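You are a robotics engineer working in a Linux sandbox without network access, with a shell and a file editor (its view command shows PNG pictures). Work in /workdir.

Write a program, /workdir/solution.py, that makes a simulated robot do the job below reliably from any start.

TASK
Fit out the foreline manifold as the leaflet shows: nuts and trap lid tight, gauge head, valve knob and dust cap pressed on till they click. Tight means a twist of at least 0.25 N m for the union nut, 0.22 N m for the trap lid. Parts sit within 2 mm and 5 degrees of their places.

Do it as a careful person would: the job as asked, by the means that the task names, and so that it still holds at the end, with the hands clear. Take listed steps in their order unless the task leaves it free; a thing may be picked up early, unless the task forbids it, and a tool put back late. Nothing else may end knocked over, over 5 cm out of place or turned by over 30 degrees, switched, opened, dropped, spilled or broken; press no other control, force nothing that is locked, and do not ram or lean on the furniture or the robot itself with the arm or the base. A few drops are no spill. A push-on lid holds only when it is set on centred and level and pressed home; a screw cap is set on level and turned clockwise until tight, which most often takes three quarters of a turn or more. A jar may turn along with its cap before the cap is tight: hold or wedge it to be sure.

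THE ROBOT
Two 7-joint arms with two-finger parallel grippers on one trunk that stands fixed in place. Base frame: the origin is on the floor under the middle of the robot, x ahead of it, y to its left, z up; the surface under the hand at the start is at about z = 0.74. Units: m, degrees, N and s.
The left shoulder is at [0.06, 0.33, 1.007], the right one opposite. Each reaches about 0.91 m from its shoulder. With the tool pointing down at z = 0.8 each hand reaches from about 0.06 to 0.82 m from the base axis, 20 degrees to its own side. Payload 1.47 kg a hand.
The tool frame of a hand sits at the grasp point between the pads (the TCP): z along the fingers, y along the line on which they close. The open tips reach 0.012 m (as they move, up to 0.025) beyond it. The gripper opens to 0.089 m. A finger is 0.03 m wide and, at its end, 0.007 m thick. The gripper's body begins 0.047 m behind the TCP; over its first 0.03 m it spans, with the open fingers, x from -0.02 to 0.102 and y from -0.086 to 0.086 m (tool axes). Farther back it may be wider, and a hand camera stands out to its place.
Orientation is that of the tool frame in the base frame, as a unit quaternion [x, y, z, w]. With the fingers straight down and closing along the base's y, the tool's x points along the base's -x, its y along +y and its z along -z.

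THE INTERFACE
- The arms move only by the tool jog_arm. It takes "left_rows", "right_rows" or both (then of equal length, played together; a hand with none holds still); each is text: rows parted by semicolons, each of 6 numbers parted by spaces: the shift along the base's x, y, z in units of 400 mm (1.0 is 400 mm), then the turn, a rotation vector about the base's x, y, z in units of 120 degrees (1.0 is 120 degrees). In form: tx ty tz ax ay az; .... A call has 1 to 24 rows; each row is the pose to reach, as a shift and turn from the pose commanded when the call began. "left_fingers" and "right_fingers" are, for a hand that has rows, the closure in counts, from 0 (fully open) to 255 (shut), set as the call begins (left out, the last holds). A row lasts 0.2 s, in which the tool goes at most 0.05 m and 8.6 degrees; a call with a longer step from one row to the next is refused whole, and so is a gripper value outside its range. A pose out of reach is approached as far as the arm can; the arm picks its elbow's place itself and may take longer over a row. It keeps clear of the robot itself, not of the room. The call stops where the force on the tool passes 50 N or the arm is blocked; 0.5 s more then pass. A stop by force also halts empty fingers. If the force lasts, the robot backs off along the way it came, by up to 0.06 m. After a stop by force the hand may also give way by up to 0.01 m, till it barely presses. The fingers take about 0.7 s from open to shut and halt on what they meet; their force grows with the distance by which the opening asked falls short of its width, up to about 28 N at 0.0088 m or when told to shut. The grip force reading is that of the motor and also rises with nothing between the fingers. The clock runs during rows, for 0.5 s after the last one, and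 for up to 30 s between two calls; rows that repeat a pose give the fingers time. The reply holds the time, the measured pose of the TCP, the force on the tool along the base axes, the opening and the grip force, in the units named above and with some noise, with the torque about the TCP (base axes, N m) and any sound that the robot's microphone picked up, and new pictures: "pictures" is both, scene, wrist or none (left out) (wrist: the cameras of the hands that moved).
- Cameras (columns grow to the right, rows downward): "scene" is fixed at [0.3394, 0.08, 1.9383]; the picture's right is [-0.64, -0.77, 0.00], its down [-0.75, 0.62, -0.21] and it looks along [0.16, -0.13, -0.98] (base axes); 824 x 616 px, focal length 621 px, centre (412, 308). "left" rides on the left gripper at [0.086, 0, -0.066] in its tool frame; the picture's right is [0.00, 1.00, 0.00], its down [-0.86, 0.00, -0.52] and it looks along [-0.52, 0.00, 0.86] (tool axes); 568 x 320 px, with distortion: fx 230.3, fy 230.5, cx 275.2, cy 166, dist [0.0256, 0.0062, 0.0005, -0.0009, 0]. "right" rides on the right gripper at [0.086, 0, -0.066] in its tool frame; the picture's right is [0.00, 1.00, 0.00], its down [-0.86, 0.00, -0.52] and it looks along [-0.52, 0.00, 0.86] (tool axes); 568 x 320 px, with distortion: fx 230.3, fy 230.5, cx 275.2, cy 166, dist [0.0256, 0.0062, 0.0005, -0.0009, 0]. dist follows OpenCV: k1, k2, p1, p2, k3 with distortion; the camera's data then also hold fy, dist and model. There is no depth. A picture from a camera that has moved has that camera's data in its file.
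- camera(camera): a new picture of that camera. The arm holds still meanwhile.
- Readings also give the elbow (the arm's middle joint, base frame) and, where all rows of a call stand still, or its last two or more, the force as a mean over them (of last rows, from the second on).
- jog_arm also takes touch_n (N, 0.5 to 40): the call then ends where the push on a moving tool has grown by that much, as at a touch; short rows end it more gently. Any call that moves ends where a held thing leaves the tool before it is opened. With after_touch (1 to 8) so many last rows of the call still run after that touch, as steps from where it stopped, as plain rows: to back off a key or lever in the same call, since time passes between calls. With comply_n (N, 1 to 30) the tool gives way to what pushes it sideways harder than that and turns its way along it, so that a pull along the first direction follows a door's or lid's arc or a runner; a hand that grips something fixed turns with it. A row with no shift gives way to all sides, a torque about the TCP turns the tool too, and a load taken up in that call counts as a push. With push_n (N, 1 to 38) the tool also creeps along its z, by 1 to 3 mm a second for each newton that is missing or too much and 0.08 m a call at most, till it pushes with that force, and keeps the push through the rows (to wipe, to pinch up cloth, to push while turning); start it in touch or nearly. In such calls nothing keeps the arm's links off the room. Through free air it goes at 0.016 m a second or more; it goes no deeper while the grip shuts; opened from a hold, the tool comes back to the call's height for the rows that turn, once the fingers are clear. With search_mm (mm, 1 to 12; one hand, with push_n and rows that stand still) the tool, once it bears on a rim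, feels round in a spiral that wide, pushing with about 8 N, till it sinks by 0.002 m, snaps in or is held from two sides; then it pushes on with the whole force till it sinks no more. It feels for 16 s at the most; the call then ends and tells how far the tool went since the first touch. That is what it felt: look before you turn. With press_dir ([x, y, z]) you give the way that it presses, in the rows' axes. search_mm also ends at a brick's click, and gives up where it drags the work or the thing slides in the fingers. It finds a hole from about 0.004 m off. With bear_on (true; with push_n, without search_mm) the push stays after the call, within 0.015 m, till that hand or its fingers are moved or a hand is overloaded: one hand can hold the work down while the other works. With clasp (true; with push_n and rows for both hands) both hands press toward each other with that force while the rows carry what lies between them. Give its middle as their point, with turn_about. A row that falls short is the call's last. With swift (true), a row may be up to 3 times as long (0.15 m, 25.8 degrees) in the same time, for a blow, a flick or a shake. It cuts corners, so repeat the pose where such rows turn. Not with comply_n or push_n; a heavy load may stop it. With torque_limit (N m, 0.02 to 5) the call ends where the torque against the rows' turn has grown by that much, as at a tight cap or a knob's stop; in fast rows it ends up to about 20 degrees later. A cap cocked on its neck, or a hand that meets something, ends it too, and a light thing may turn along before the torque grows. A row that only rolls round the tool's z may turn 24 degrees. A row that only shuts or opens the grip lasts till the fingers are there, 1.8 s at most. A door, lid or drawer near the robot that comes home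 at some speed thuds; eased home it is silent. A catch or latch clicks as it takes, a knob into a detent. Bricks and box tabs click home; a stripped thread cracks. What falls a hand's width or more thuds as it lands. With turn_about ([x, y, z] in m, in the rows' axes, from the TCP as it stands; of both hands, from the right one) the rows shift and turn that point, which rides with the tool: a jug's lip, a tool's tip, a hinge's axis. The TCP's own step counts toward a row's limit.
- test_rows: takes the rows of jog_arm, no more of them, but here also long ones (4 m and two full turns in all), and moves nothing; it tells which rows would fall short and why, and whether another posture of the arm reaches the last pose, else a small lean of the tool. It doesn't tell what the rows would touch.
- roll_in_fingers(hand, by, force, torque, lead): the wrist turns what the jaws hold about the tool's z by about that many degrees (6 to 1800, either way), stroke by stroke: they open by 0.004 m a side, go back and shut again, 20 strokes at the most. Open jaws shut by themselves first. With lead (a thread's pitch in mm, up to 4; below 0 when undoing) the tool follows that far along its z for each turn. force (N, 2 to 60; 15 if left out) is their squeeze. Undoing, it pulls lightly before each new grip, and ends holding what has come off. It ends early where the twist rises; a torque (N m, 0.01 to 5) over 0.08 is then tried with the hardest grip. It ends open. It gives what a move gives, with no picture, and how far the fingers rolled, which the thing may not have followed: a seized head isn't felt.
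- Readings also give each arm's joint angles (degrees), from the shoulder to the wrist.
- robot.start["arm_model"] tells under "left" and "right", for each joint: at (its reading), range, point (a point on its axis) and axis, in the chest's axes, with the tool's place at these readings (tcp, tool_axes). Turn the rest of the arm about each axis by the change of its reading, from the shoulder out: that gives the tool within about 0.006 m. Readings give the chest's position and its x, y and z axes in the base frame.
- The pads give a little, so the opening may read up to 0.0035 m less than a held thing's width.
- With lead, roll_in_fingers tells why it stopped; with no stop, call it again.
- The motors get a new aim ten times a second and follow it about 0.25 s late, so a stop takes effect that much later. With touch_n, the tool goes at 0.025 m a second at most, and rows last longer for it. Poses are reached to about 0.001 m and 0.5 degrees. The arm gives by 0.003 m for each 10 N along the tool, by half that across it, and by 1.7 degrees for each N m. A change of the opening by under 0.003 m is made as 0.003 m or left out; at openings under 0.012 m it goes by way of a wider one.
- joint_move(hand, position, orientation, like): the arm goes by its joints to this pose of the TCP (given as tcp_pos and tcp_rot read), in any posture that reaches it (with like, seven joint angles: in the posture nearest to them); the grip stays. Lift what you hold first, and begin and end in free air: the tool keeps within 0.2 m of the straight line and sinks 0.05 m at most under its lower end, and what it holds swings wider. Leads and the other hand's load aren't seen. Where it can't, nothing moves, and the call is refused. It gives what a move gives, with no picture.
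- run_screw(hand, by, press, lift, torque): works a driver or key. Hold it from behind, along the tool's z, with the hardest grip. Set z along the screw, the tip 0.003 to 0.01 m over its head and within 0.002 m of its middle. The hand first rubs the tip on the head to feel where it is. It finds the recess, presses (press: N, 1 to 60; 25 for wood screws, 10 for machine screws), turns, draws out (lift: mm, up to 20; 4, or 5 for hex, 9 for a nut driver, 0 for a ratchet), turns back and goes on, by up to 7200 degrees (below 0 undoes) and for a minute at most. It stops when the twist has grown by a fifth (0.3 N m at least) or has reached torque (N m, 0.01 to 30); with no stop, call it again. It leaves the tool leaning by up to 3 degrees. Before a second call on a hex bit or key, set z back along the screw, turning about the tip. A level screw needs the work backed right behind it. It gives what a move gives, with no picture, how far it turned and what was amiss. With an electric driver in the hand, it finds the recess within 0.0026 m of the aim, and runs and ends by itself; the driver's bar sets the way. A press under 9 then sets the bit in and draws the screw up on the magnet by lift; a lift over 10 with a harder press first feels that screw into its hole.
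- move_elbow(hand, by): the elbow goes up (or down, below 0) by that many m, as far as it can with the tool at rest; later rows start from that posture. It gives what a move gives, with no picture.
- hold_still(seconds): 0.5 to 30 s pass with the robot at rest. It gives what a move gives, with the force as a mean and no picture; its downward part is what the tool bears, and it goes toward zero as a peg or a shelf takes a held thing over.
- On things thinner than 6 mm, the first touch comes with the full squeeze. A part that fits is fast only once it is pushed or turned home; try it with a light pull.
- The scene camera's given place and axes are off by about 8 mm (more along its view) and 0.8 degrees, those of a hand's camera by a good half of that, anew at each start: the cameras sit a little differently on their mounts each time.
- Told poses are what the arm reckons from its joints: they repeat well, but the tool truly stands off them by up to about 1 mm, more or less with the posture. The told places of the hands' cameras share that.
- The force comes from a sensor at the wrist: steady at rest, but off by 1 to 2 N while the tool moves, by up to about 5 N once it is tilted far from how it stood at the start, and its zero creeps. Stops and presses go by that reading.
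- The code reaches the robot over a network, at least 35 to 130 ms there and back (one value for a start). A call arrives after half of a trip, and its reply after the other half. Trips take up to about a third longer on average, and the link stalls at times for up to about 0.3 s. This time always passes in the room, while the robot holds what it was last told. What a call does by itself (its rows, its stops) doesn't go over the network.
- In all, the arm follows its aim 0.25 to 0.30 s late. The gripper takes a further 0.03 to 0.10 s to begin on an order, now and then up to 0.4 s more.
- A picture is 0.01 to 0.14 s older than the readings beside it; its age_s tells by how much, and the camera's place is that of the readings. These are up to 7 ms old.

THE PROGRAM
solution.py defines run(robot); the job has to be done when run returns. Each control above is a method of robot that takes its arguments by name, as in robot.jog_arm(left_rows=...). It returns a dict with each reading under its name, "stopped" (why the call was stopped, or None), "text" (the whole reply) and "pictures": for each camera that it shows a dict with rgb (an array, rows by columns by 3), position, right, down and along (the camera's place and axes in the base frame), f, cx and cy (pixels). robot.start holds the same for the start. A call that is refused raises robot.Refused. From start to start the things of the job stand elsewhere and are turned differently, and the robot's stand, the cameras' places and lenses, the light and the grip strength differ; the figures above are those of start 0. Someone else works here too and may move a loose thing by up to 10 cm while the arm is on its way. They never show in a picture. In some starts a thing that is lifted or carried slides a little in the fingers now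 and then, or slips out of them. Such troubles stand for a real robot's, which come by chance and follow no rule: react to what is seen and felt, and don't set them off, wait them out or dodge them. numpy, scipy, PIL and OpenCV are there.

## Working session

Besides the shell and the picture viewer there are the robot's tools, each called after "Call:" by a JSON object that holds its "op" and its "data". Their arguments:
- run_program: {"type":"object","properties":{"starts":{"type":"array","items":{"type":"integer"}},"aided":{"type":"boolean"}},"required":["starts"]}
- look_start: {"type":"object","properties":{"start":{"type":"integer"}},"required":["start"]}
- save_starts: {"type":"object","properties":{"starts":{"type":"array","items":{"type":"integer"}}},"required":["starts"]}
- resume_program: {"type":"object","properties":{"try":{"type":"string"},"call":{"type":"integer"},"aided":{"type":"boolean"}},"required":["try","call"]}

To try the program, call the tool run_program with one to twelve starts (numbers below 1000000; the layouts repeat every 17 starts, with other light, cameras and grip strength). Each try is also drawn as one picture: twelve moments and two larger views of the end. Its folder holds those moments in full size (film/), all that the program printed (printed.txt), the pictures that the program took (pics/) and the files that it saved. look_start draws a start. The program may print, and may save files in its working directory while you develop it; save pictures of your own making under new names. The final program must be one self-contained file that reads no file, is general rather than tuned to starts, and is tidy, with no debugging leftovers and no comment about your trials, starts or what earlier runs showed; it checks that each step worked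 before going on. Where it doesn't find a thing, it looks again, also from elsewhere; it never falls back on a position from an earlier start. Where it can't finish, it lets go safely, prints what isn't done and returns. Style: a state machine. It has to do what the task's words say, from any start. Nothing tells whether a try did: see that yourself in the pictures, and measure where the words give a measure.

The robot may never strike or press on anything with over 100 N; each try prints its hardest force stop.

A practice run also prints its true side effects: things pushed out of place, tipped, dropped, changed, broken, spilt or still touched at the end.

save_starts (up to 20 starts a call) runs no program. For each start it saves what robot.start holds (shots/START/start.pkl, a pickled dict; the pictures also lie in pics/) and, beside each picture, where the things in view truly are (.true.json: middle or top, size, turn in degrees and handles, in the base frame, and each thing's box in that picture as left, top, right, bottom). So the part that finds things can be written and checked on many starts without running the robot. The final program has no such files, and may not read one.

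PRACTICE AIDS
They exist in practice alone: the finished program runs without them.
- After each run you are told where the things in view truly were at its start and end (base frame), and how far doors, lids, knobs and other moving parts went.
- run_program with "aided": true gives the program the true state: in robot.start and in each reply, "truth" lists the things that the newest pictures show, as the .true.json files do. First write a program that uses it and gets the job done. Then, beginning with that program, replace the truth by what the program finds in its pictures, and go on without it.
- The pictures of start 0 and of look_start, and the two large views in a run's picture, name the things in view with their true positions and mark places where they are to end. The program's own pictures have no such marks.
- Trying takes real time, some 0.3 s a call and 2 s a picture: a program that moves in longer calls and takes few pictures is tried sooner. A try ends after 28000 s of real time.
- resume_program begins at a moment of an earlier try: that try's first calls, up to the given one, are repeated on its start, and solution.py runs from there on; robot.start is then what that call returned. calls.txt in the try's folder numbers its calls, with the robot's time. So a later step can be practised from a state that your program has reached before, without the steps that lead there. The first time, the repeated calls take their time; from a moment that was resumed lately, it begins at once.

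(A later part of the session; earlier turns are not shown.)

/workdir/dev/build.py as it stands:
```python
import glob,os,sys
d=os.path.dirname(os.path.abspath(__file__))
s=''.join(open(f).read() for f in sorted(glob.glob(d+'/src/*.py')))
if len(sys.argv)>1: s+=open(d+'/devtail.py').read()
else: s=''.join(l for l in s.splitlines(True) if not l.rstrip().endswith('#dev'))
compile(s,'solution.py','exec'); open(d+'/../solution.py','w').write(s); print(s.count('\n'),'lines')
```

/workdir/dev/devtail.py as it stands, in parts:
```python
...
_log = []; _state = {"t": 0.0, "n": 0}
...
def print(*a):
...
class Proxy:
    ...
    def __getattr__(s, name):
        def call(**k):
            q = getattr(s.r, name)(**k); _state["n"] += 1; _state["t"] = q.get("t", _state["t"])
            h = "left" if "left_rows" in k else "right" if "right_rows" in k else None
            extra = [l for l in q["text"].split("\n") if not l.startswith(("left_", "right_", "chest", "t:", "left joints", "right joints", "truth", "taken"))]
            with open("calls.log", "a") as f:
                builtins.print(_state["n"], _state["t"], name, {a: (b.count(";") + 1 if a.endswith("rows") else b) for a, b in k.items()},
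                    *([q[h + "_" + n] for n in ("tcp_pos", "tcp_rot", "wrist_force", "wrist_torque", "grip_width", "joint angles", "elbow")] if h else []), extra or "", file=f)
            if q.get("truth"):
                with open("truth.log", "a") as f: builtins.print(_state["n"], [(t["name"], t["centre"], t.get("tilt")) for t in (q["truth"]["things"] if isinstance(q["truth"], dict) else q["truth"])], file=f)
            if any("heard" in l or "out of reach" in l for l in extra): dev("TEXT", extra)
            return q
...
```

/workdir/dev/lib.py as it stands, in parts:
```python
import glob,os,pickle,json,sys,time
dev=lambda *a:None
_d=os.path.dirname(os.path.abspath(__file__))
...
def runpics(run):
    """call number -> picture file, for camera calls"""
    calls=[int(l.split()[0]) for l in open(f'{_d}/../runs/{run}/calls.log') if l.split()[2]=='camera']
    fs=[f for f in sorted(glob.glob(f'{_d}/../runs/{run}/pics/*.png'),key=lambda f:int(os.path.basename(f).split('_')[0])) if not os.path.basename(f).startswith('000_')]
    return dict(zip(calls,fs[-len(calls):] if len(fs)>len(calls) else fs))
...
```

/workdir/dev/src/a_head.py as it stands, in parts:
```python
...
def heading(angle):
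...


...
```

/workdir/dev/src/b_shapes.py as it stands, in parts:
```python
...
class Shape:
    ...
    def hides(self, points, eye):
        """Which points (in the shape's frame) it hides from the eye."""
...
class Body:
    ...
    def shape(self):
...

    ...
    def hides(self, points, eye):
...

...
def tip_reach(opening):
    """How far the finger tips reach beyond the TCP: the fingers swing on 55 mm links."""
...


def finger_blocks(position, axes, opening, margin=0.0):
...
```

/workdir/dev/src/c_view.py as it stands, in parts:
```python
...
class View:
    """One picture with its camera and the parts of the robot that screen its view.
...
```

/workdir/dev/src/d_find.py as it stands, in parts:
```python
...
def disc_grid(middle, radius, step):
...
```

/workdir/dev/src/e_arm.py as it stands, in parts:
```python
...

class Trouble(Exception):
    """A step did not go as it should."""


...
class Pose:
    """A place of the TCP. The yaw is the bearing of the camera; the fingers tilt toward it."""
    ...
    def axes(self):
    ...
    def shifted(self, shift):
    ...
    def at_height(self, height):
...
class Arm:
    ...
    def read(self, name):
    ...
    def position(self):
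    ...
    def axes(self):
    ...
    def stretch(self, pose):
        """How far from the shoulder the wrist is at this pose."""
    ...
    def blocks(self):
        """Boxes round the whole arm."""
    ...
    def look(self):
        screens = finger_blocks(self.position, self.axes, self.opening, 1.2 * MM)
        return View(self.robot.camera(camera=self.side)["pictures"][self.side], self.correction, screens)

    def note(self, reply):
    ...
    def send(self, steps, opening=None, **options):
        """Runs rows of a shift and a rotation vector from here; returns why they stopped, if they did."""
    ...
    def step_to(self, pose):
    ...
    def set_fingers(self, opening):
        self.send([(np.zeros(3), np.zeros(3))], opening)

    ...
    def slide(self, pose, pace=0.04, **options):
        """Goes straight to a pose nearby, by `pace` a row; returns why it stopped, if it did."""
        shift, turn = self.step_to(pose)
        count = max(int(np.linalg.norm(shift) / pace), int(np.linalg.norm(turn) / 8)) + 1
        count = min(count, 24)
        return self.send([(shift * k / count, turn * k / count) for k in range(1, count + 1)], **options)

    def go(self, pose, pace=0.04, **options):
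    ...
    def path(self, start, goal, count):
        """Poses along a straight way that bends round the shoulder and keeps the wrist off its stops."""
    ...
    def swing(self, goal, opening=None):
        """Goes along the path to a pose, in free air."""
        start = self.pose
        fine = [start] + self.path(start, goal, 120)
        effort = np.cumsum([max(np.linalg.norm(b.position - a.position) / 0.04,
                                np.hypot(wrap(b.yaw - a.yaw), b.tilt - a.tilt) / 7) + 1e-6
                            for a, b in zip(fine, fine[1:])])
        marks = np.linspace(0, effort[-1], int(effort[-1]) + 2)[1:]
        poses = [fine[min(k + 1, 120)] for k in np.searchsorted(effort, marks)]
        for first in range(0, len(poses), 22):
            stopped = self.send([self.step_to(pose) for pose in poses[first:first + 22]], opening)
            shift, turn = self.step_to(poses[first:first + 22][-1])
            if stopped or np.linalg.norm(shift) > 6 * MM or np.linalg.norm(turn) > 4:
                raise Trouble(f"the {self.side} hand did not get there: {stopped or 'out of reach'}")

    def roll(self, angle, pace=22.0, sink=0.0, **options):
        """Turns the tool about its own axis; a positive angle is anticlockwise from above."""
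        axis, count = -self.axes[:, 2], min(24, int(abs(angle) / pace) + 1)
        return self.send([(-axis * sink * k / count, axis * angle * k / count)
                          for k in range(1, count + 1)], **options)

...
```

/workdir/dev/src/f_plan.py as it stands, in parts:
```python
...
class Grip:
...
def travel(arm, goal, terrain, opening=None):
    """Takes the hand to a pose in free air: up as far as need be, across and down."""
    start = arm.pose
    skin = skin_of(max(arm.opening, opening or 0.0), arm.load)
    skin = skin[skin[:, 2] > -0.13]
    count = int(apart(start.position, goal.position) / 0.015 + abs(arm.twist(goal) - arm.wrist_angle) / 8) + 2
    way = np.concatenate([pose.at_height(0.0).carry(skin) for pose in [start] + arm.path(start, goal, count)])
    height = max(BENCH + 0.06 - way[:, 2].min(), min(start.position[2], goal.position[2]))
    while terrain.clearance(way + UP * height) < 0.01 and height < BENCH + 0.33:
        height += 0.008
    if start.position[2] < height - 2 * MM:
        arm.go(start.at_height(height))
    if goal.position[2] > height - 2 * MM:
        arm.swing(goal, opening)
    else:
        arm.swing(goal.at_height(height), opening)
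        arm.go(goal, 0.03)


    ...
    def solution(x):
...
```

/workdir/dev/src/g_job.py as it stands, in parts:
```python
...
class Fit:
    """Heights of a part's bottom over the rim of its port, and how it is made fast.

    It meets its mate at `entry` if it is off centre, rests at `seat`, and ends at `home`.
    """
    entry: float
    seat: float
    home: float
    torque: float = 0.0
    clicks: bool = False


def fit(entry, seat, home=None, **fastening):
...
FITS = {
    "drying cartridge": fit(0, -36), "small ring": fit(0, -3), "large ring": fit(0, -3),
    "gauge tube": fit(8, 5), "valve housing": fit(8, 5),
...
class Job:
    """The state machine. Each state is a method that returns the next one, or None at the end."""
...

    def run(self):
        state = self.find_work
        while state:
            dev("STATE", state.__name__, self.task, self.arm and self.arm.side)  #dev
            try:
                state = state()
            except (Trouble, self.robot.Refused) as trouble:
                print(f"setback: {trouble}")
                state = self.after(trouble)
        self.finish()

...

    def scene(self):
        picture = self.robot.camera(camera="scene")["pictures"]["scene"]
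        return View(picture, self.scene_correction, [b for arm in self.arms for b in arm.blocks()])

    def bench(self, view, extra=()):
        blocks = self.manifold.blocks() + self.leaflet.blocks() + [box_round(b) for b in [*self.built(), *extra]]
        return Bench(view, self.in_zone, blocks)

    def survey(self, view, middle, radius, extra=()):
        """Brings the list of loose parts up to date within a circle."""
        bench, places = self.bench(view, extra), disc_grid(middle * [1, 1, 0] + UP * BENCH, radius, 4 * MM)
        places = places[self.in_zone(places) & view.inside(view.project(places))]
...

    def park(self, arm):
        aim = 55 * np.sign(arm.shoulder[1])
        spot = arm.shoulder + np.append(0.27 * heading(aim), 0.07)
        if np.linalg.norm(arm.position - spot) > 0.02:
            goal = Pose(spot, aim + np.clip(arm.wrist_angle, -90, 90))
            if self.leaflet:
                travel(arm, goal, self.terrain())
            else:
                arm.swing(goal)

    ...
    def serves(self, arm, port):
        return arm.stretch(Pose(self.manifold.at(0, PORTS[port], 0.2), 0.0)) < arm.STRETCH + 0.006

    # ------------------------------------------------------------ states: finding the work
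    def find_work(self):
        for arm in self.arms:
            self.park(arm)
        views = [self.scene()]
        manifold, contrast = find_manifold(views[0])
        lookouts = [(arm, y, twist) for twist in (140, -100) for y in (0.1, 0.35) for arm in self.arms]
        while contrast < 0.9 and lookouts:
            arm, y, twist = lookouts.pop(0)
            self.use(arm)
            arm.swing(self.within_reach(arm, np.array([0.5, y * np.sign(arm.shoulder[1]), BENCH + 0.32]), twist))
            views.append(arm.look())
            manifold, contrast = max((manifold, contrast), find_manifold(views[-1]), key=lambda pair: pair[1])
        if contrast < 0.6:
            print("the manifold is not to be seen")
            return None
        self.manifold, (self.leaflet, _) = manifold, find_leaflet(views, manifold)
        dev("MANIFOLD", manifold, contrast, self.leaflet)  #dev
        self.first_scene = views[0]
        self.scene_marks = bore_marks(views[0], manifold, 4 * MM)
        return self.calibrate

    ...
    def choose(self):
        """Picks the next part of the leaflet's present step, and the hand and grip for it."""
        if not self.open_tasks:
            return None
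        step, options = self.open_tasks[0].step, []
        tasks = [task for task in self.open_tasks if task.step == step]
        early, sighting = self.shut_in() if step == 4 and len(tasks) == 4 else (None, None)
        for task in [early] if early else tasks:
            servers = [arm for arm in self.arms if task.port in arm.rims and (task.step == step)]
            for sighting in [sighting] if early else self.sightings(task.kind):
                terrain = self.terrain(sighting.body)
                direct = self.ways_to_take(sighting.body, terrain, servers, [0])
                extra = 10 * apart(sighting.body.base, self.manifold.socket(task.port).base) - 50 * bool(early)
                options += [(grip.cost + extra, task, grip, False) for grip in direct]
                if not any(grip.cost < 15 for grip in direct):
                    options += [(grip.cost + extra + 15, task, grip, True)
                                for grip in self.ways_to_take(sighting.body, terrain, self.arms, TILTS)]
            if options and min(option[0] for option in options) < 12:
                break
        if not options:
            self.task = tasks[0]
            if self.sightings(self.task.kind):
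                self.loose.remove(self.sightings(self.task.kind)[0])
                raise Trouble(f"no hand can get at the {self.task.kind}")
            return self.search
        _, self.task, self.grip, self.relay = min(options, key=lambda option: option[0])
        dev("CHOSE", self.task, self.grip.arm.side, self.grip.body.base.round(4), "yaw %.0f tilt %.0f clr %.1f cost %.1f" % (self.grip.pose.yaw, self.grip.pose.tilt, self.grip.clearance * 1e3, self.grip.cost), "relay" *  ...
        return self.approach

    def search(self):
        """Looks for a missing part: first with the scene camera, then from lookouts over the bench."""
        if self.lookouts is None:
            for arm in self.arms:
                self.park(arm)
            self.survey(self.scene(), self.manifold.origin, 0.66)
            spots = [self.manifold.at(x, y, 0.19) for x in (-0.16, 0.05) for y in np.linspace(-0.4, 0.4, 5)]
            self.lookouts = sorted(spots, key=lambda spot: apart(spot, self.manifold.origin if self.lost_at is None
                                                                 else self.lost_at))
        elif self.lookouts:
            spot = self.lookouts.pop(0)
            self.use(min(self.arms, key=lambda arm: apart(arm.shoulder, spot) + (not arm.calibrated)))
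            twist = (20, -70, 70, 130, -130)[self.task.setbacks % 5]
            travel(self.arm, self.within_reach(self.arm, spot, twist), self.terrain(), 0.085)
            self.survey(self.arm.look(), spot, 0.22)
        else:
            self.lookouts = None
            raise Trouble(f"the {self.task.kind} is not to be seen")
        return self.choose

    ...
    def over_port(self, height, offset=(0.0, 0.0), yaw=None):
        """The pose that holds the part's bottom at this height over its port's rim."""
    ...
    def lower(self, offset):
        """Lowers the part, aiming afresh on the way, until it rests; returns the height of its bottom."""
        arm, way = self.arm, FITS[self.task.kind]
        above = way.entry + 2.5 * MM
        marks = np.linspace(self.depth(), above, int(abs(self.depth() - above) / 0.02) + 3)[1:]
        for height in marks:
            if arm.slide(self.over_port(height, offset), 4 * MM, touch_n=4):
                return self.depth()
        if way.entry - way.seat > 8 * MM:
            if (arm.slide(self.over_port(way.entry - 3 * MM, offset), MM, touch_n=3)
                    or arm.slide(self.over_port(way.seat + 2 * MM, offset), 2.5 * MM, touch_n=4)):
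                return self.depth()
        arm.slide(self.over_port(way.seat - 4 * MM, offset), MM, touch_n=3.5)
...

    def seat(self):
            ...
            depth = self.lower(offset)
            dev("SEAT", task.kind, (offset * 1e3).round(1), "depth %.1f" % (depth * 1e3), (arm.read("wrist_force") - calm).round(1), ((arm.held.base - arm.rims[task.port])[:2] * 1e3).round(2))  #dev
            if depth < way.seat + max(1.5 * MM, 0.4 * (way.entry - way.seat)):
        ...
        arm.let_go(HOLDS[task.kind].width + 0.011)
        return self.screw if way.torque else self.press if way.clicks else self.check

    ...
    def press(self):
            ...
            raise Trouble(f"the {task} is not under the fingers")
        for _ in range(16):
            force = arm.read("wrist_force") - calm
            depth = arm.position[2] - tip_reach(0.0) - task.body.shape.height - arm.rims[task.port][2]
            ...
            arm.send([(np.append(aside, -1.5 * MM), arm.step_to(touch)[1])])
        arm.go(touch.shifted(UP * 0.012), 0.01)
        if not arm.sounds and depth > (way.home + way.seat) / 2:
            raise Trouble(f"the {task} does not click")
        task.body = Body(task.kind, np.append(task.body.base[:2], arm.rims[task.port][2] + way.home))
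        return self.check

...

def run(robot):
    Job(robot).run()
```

View /tmp/a.png

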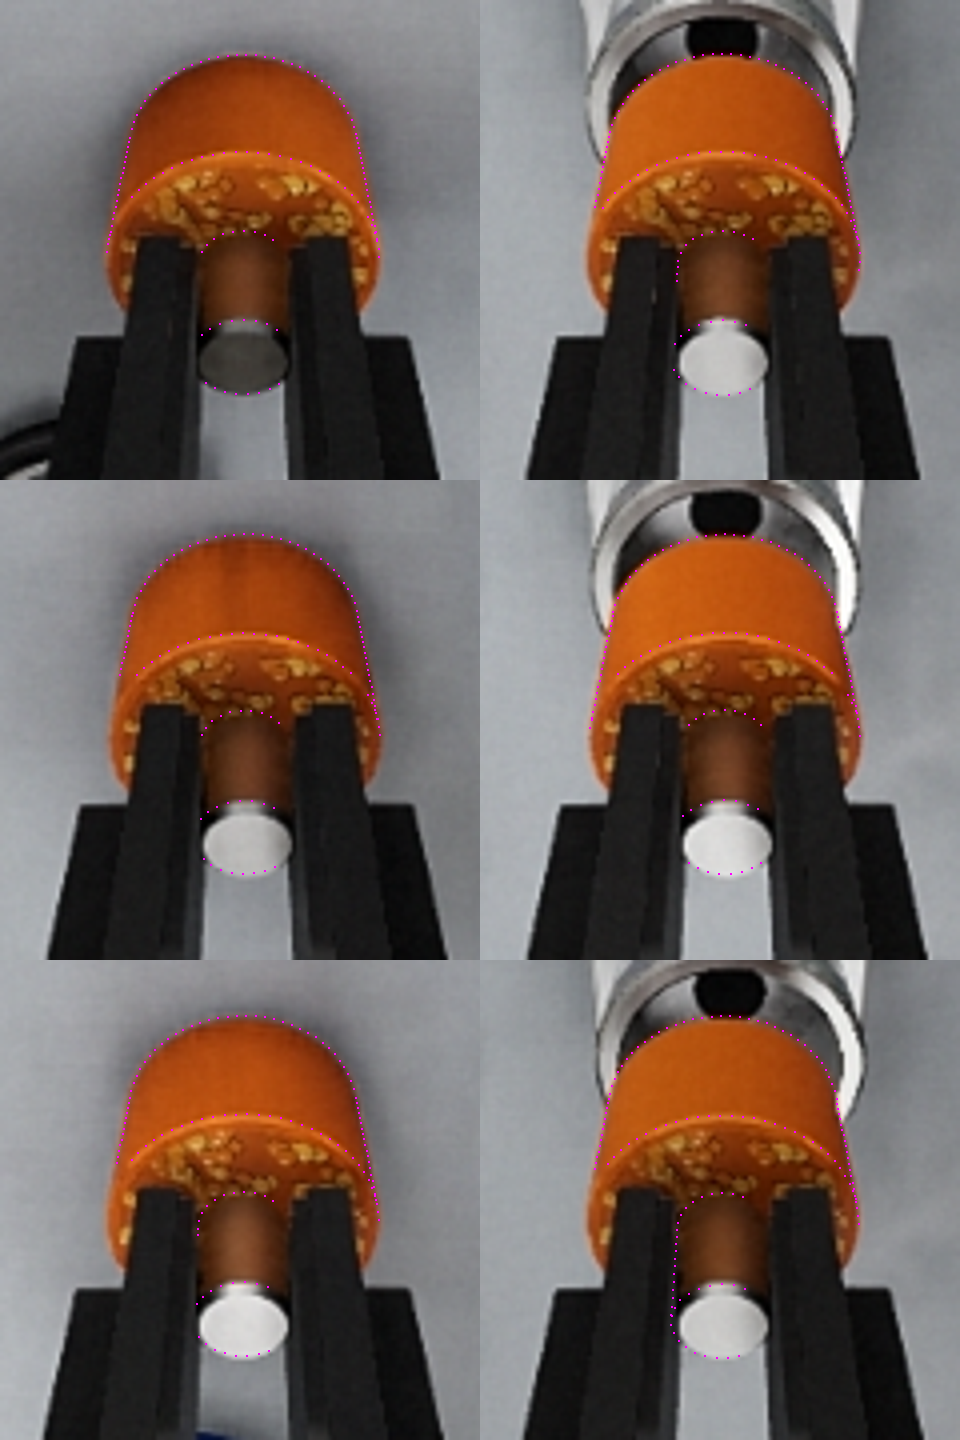

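```bash
cd /workdir/dev
python - <<'E'
import re
def sub(f,a,b,n=1):
    s=open(f).read(); assert a in s,(f,a); open(f,'w').write(s.replace(a,b,n))
e='src/e_arm.py'
sub(e,'''        screens = finger_blocks(self.position, self.axes, self.opening, 1.2 * MM)
        return View(self.robot.camera(camera=self.side)["pictures"][self.side], self.correction, screens)
''','''        self.send([STILL], pictures="wrist")
        screens = finger_blocks(self.position, self.axes, self.opening, 1.2 * MM)
        return View(self.readings["pictures"][self.side], self.correction, screens)
''')
sub(e,'''class Trouble(Exception):''','''STILL = (np.zeros(3), np.zeros(3))


class Trouble(Exception):''')
sub(e,'self.send([(np.zeros(3), np.zeros(3))], opening)','self.send([STILL], opening)')
sub(e,'''        count = min(count, 24)
        return self.send([(shift * k / count, turn * k / count) for k in range(1, count + 1)], **options)
''','''        shares = np.linspace(0, 1, min(count, 23) + 1)[1:].tolist() + [1.0] * (pace > 5 * MM)
        return self.send([(shift * share, turn * share) for share in shares], **options)
''')
sub(e,'''            stopped = self.send([self.step_to(pose) for pose in poses[first:first + 22]], opening)
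            shift, turn = self.step_to(poses[first:first + 22][-1])
''','''            stage = poses[first:first + 22]
            stopped = self.send([self.step_to(pose) for pose in stage + stage[-1:]], opening)
            shift, turn = self.step_to(stage[-1])
''')
sub(e,'''    def roll(self,''','''    def raise_elbow(self):
        """Brings the elbow back over the line from the shoulder to the wrist, if it has swung aside."""
        wrist = self.position - self.WRIST_BACK * self.axes[:, 2]
        aside = (self.read("elbow") - self.shoulder)[:2] @ heading(self.aim(wrist) + 90)
        if abs(aside) > 0.06:
            self.note(self.robot.move_elbow(hand=self.side, by=0.2))
            dev("ELBOW", round(aside, 3), self.read("elbow"), self.read("joint angles"), round((self.read("elbow") - self.shoulder)[:2] @ heading(self.aim(wrist) + 90), 3))  #dev

    def roll(self,''')
s=open(e).read()
s+='''
    def push(self, pose, limit, calm, step=1.5 * MM, enough=lambda force: False):
        """Pushes down toward a pose, giving way sideways, up to a force over the calm reading; then eases off.

        Returns the height that the TCP got to.
        """
        wound = np.zeros(3)
        for _ in range(60):
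            before, force = self.position, self.read("wrist_force") - calm
            shift, turn = self.step_to(pose)
            dev("PUSH", force.round(1), (shift * 1e3).round(1), (wound * 1e3).round(1), self.sounds)  #dev
            if force[2] > limit or shift[2] > -0.3 * MM or wound[2] < -0.035 or enough(force[2]):
                break
            shift = np.append((0.6 * shift[:2] + 0.12 * MM * force[:2]).clip(-MM, MM), -step)
            if self.send([(shift, turn / 2)]):
                wound = np.zeros(3)
                break
            wound += shift - (self.position - before)
        height = float(self.position[2])
        self.send([(-wound * share, np.zeros(3)) for share in (0.33, 0.67, 1, 1)])
        return height
'''
open(e,'w').write(s)

f='src/f_plan.py'
sub(f,'''    if goal.position[2] > height - 2 * MM:
        arm.swing(goal, opening)
    else:
        arm.swing(goal.at_height(height), opening)
        arm.go(goal, 0.03)
''','''    arm.swing(goal.at_height(max(height, goal.position[2])), opening)
    arm.raise_elbow()
    if np.linalg.norm(arm.position - goal.position) > 2 * MM:
        arm.go(goal, 0.03)
''')

g='src/g_job.py'
sub(g,'''    clicks: bool = False
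''','''    clicks: bool = False
    snug: bool = False
''')
sub(g,'"drying cartridge": fit(0, -36),','"drying cartridge": fit(0, -2, -34, snug=True),')
sub(g,'''    def park(self, arm):
        aim = 55 * np.sign(arm.shoulder[1])
''','''    def park(self, arm, outward=55):
        aim = outward * np.sign(arm.shoulder[1])
''')
sub(g,'''    def scene(self):
        picture''','''    def scene(self):
        """A picture of the scene with the arms out of its way."""
        eye = np.array(self.robot.start["pictures"]["scene"]["position"])
        floor = disc_grid(np.array([0.5, 0.0, BENCH]), 0.35, 0.03)
        for arm in self.arms:
            self.park(arm)
        hidden = {arm: np.any([block.hides(floor, eye) for block in arm.blocks()], 0).mean() for arm in self.arms}
        dev("HIDDEN", list(hidden.values()))  #dev
        if max(hidden.values()) > 0.25:
            self.park(max(hidden, key=hidden.get), -55)
        picture''')
sub(g,'''        for arm in self.arms:
            self.park(arm)
        views = [self.scene()]''','''        views = [self.scene()]''')
sub(g,'''            for arm in self.arms:
                self.park(arm)
            self.survey(self.scene()''','''            self.survey(self.scene()''')
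sub(g,'''        return arm.stretch(Pose(self.manifold.at(0, PORTS[port], 0.2), 0.0)) < arm.STRETCH + 0.006
''','''        """Whether an arm works at a port: with ease, or because the other one is no nearer."""
        stretches = {one: one.stretch(Pose(self.manifold.at(0, PORTS[port], 0.17), 0.0)) for one in self.arms}
        return stretches[arm] < max(0.615, min(stretches.values()) + 0.004)
''')
sub(g,'''        if way.entry - way.seat > 8 * MM:
            if (arm''','''        if way.entry - way.seat > 8 * MM:
            if (arm''')
sub(g,'''            dev("SEAT",''','''            if way.snug:
                arm.push(self.over_port(way.home - MM, offset), 19, calm, 2.5 * MM)
                depth = self.depth() + 2 * MM
            dev("SEAT",''')
sub(g,'''        return self.screw if way.torque else self.press if way.clicks else self.check''','''        return self.screw if way.torque else self.press if way.clicks or way.snug else self.check''')
s=open(g).read()
i=s.index('        for _ in range(16):\n            force = arm.read'); j=s.index('        arm.go(touch.shifted(UP * 0.012), 0.01)')
s=s[:i]+'''        over = arm.rims[task.port][2] + task.body.shape.height + tip_reach(0.0)
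        depth = arm.push(touch.at_height(over + way.home - 4 * MM), 41, calm, enough=lambda force: force > 15 and (
            arm.sounds or way.snug and arm.position[2] < over + way.home + 0.5 * MM)) - over
        dev("PRESSED", task.kind, "depth %.1f" % (depth * 1e3), arm.sounds)  #dev
'''+s[j:]
s=s.replace('''        if not arm.sounds and depth > (way.home + way.seat) / 2:
            raise Trouble(f"the {task} does not click")
''','''        if not arm.sounds and depth > way.home + 1.2 * MM:
            print(f"the {task} does not go home")
''')
s=s.replace('''        state = self.find_work
        while state:''','''        state = self.find_work
        state = first or state  #dev
        while state:''').replace('''    def run(self):
''','''    def run(self, first=None):
''')
s=s.replace('''        if not self.open_tasks:
            return None
        step, options''','''        checkpoint(self)  #dev
        if not self.open_tasks:
            return None
        step, options''')
open(g,'w').write(s)

d='devtail.py'
s=open(d).read()
i=s.index('def run(robot):')
s=s[:i]+'''import io, base64, zlib
class _P(pickle.Pickler):
    def persistent_id(s, o):
        if isinstance(o, Proxy): return "ROBOT"
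        if isinstance(o, View): return "NONE"
        if isinstance(o, dict) and "rgb" in o: return "NONE"
        if isinstance(o, type) and o.__module__ == Job.__module__: return o.__name__
def checkpoint(job):
    with open("ckpt_%d.pkl" % _state["n"], "wb") as f: _P(f).dump(job)
def restore(data, robot):
    class U(pickle.Unpickler):
        def persistent_load(s, k): return robot if k == "ROBOT" else None if k == "NONE" else globals()[k]
    return U(io.BytesIO(zlib.decompress(base64.b64decode(data)))).load()
def run(robot):
    robot = Proxy(robot); first = None; t0 = time.time()
    if RESUME:
        job = restore(RESUME[1], robot); _state["n"] = RESUME[0]; first = job.choose
        for k, v in RESUME[2].items(): job.__dict__.setdefault(k, v)
    else: job = Job(robot)
    try: job.run(first)
    except Exception: dev(traceback.format_exc()); _log.append(traceback.format_exc()[-300:])
    dev("REAL", time.time() - t0)
    builtins.print("done %d; " % sum(t.done for t in job.tasks), " | ".join([l for l in _log if not l.startswith("not done")][-5:]))
'''
s=s.replace('''            h = "left" if "left_rows" in k else "right" if "right_rows" in k else None''','''            h = "left" if "left_rows" in k else "right" if "right_rows" in k else k.get("hand")''')
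open(d,'w').write(s)
open('build.py','w').write('''import glob,os,sys,base64,zlib
d=os.path.dirname(os.path.abspath(__file__))
s=''.join(open(f).read() for f in sorted(glob.glob(d+'/src/*.py')))
if len(sys.argv)>1:
    s+=open(d+'/devtail.py').read()
    r=None
    if len(sys.argv)>3: r=(int(sys.argv[3]),base64.b64encode(zlib.compress(open(f'{d}/../runs/{sys.argv[2]}/ckpt_{sys.argv[3]}.pkl','rb').read())).decode(),eval(sys.argv[4]) if len(sys.argv)>4 else {})
    s+='RESUME = %r\\n'%(r,)
else: s=''.join(l for l in s.splitlines(True) if not l.rstrip().endswith('#dev')).replace('def run(self, first=None):','def run(self):')
compile(s,'solution.py','exec'); open(d+'/../solution.py','w').write(s); print(s.count('\\n'),'lines')
''')
s=open('lib.py').read().replace("dev=lambda *a:None","dev=checkpoint=lambda *a:None").replace("if l.split()[2]=='camera']","if l.split()[2]=='camera' or \"'pictures'\" in l]"); open('lib.py','w').write(s)
E
python build.py dev
```

```text
1804 lines
```

Call:
{"op": "run_program", "data": {"starts": [8,2,10], "aided": true}}

```text
start 8: the program ran to its end; ended at 1884 s after 1296 calls; force stops 0; side effects: none; picture: runs/014_start8/film.png
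truly, at the start (base frame, m): small centring ring middle [0.438, 0.141, 0.745], turned 44.0 degrees; gauge tube middle [0.363, -0.396, 0.766], turned -72.0 degrees; small centring ring middle [0.248, -0.272, 0.745], turned 56.0 degrees; valve housing middle [0.346, -0.205, 0.763], turned -107.0 degrees; small centring ring middle [0.516, 0.062, 0.745], turned 57.0 degrees; blanking stopper middle [0.513, -0.146, 0.756], turned -42.0 degrees; small centring ring middle [0.239, -0.447, 0.745], turned 164.0 degrees; hose nozzle middle [0.52, -0.349, 0.765], turned -119.0 degrees; drying cartridge middle [0.321, 0.121, 0.763], turned 31.0 degrees; large centring ring middle [0.245, 0.166, 0.745], turned 83.0 degrees; union nut middle [0.557, 0.169, 0.752], turned -108.0 degrees; union nut middle [0.286, 0.032, 0.752], turned -47.0 degrees; union nut middle [0.36, 0.274, 0.752], turned 123.0 degrees; union nut middle [0.508, -0.033, 0.752], turned -94.0 degrees; gauge head middle [0.303, -0.059, 0.758], turned -13.0 degrees; valve knob middle [0.338, -0.296, 0.748], turned 27.0 degrees
truly, at the end (base frame, m): small centring ring middle [0.425, -0.21, 0.792], turned 12.0 degrees; gauge tube middle [0.425, -0.049, 0.821], turned -70.0 degrees; small centring ring middle [0.424, -0.13, 0.792], turned 58.0 degrees; valve housing middle [0.424, -0.129, 0.818], turned -42.0 degrees; small centring ring middle [0.425, -0.05, 0.792], turned -80.0 degrees; blanking stopper middle [0.425, -0.209, 0.811], turned 6.0 degrees; hose nozzle middle [0.425, -0.29, 0.82], turned -126.0 degrees; union nut middle [0.425, -0.05, 0.793], turned -103.0 degrees; union nut middle [0.425, -0.29, 0.793], turned 159.0 degrees; gauge head middle [0.421, -0.06, 0.861], turned -33.0 degrees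; valve knob middle [0.338, -0.296, 0.748], turned 27.0 degrees; dust cap middle [0.233, -0.16, 0.752], turned -13.0 degrees; trap lid middle [0.425, 0.032, 0.819], turned 98.0 degrees; yellow plug middle [0.232, 0.394, 0.746], turned 0.0 degrees; orange plug middle [0.274, 0.394, 0.746], turned 0.0 degrees; green plug middle [0.316, 0.394, 0.746], turned 0.0 degrees
done 15;  setback: the gauge head on the gauge port does not go on | setback: the gauge head on the gauge port does not go on | setback: the gauge head on the gauge port does not go on | setback: the gauge head on the gauge port does not go on | setback: the gauge head on the gauge port does not go on

start 2: the program ran to its end; ended at 415 s after 297 calls; force stops 0; side effects: none; picture: runs/014_start2/film.png
truly, at the start (base frame, m): small centring ring middle [0.428, 0.233, 0.745], turned 134.0 degrees; gauge tube middle [0.409, -0.179, 0.766], turned -93.0 degrees; small centring ring middle [0.339, 0.488, 0.745], turned -99.0 degrees; valve housing middle [0.338, -0.27, 0.763], turned 98.0 degrees; small centring ring middle [0.644, -0.078, 0.745], turned 103.0 degrees; blanking stopper middle [0.458, -0.308, 0.756], turned 121.0 degrees; small centring ring middle [0.625, 0.229, 0.745], turned 0.0 degrees; hose nozzle middle [0.607, 0.075, 0.765], turned 36.0 degrees; drying cartridge middle [0.584, 0.361, 0.763], turned -50.0 degrees; large centring ring middle [0.414, 0.422, 0.745], turned 93.0 degrees; union nut middle [0.354, 0.332, 0.752], turned 114.0 degrees; union nut middle [0.516, 0.497, 0.752], turned -163.0 degrees; union nut middle [0.287, 0.149, 0.752], turned -170.0 degrees; union nut middle [0.405, 0.131, 0.752], turned -148.0 degrees; gauge head middle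 [0.4, -0.015, 0.758], turned 77.0 degrees; valve knob middle [0.342, -0.205, 0.748], turned -103.0 degrees
truly, at the end (base frame, m): small centring ring middle [0.526, 0.15, 0.792], turned 179.0 degrees; gauge tube middle [0.409, -0.179, 0.766], turned -93.0 degrees; small centring ring middle [0.525, -0.01, 0.792], turned -107.0 degrees; valve housing middle [0.338, -0.27, 0.763], turned 98.0 degrees; small centring ring middle [0.644, -0.078, 0.745], turned 103.0 degrees; blanking stopper middle [0.458, -0.308, 0.756], turned 121.0 degrees; small centring ring middle [0.525, 0.07, 0.792], turned 41.0 degrees; hose nozzle middle [0.607, 0.075, 0.765], turned 36.0 degrees; drying cartridge middle [0.525, 0.233, 0.797], turned -75.0 degrees; large centring ring middle [0.525, 0.232, 0.81], turned 88.0 degrees; union nut middle [0.354, 0.332, 0.752], turned 114.0 degrees; union nut middle [0.516, 0.497, 0.752], turned -163.0 degrees; union nut middle [0.287, 0.149, 0.752], turned -170.0 degrees; union nut middle [0.405, 0.131, 0.752], turned -148.0 degrees; gauge head middle [0.4, -0.015, 0.758], turned 77.0 degrees; valve knob middle [0.342, -0.205, 0.748], turned -103.0 degrees
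done 5;  setback: row 1 steps farther than a row can; nothing moved | setback: row 1 steps farther than a row can; nothing moved | setback: row 1 steps farther than a row can; nothing moved | setback: row 1 steps farther than a row can; nothing moved | setback: row 1 steps farther than a row can; nothing moved

start 10: the program ran to its end; ended at 256 s after 166 calls; force stops 0; side effects: none; picture: runs/014_start10/film.png
truly, at the start (base frame, m): small centring ring middle [0.486, 0.239, 0.745], turned 20.0 degrees; gauge tube middle [0.896, -0.318, 0.766], turned -134.0 degrees; small centring ring middle [0.759, -0.043, 0.745], turned 156.0 degrees; valve housing middle [0.574, -0.162, 0.763], turned 14.0 degrees; small centring ring middle [0.5, -0.099, 0.745], turned 19.0 degrees; blanking stopper middle [0.692, -0.447, 0.756], turned -139.0 degrees; small centring ring middle [0.593, -0.092, 0.745], turned -17.0 degrees; hose nozzle middle [0.581, -0.015, 0.765], turned 142.0 degrees; drying cartridge middle [0.756, -0.13, 0.763], turned 128.0 degrees; large centring ring middle [0.599, 0.111, 0.745], turned 9.0 degrees; union nut middle [0.734, 0.187, 0.752], turned -57.0 degrees; union nut middle [0.645, 0.205, 0.752], turned -71.0 degrees; union nut middle [0.518, 0.068, 0.752], turned -57.0 degrees; union nut middle [0.492, -0.027, 0.752], turned -71.0 degrees; gauge head middle [0.472, -0.289, 0.758], turned -157.0 degrees; valve knob middle [0.754, -0.239, 0.748], turned -159.0 degrees
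truly, at the end (base frame, m): small centring ring middle [0.486, 0.239, 0.745], turned 20.0 degrees; gauge tube middle [0.896, -0.318, 0.766], turned -134.0 degrees; small centring ring middle [0.759, -0.043, 0.745], turned 156.0 degrees; valve housing middle [0.574, -0.162, 0.763], turned 14.0 degrees; small centring ring middle [0.5, -0.099, 0.745], turned 19.0 degrees; blanking stopper middle [0.692, -0.447, 0.756], turned -139.0 degrees; small centring ring middle [0.593, -0.092, 0.745], turned -17.0 degrees; hose nozzle middle [0.581, -0.015, 0.765], turned 142.0 degrees; drying cartridge middle [0.675, 0.082, 0.798], turned 127.0 degrees; large centring ring middle [0.599, 0.111, 0.745], turned 9.0 degrees; union nut middle [0.734, 0.187, 0.752], turned -57.0 degrees; union nut middle [0.645, 0.205, 0.752], turned -71.0 degrees; union nut middle [0.518, 0.068, 0.752], turned -57.0 degrees; union nut middle [0.492, -0.027, 0.752], turned -71.0 degrees; gauge head middle [0.472, -0.289, 0.758], turned -157.0 degrees; valve knob middle [0.754, -0.239, 0.748], turned -159.0 degrees
done 1;  setback: row 1 steps farther than a row can; nothing moved | setback: row 1 steps farther than a row can; nothing moved | setback: row 1 steps farther than a row can; nothing moved | setback: row 1 steps farther than a row can; nothing moved | setback: row 1 steps farther than a row can; nothing moved
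```

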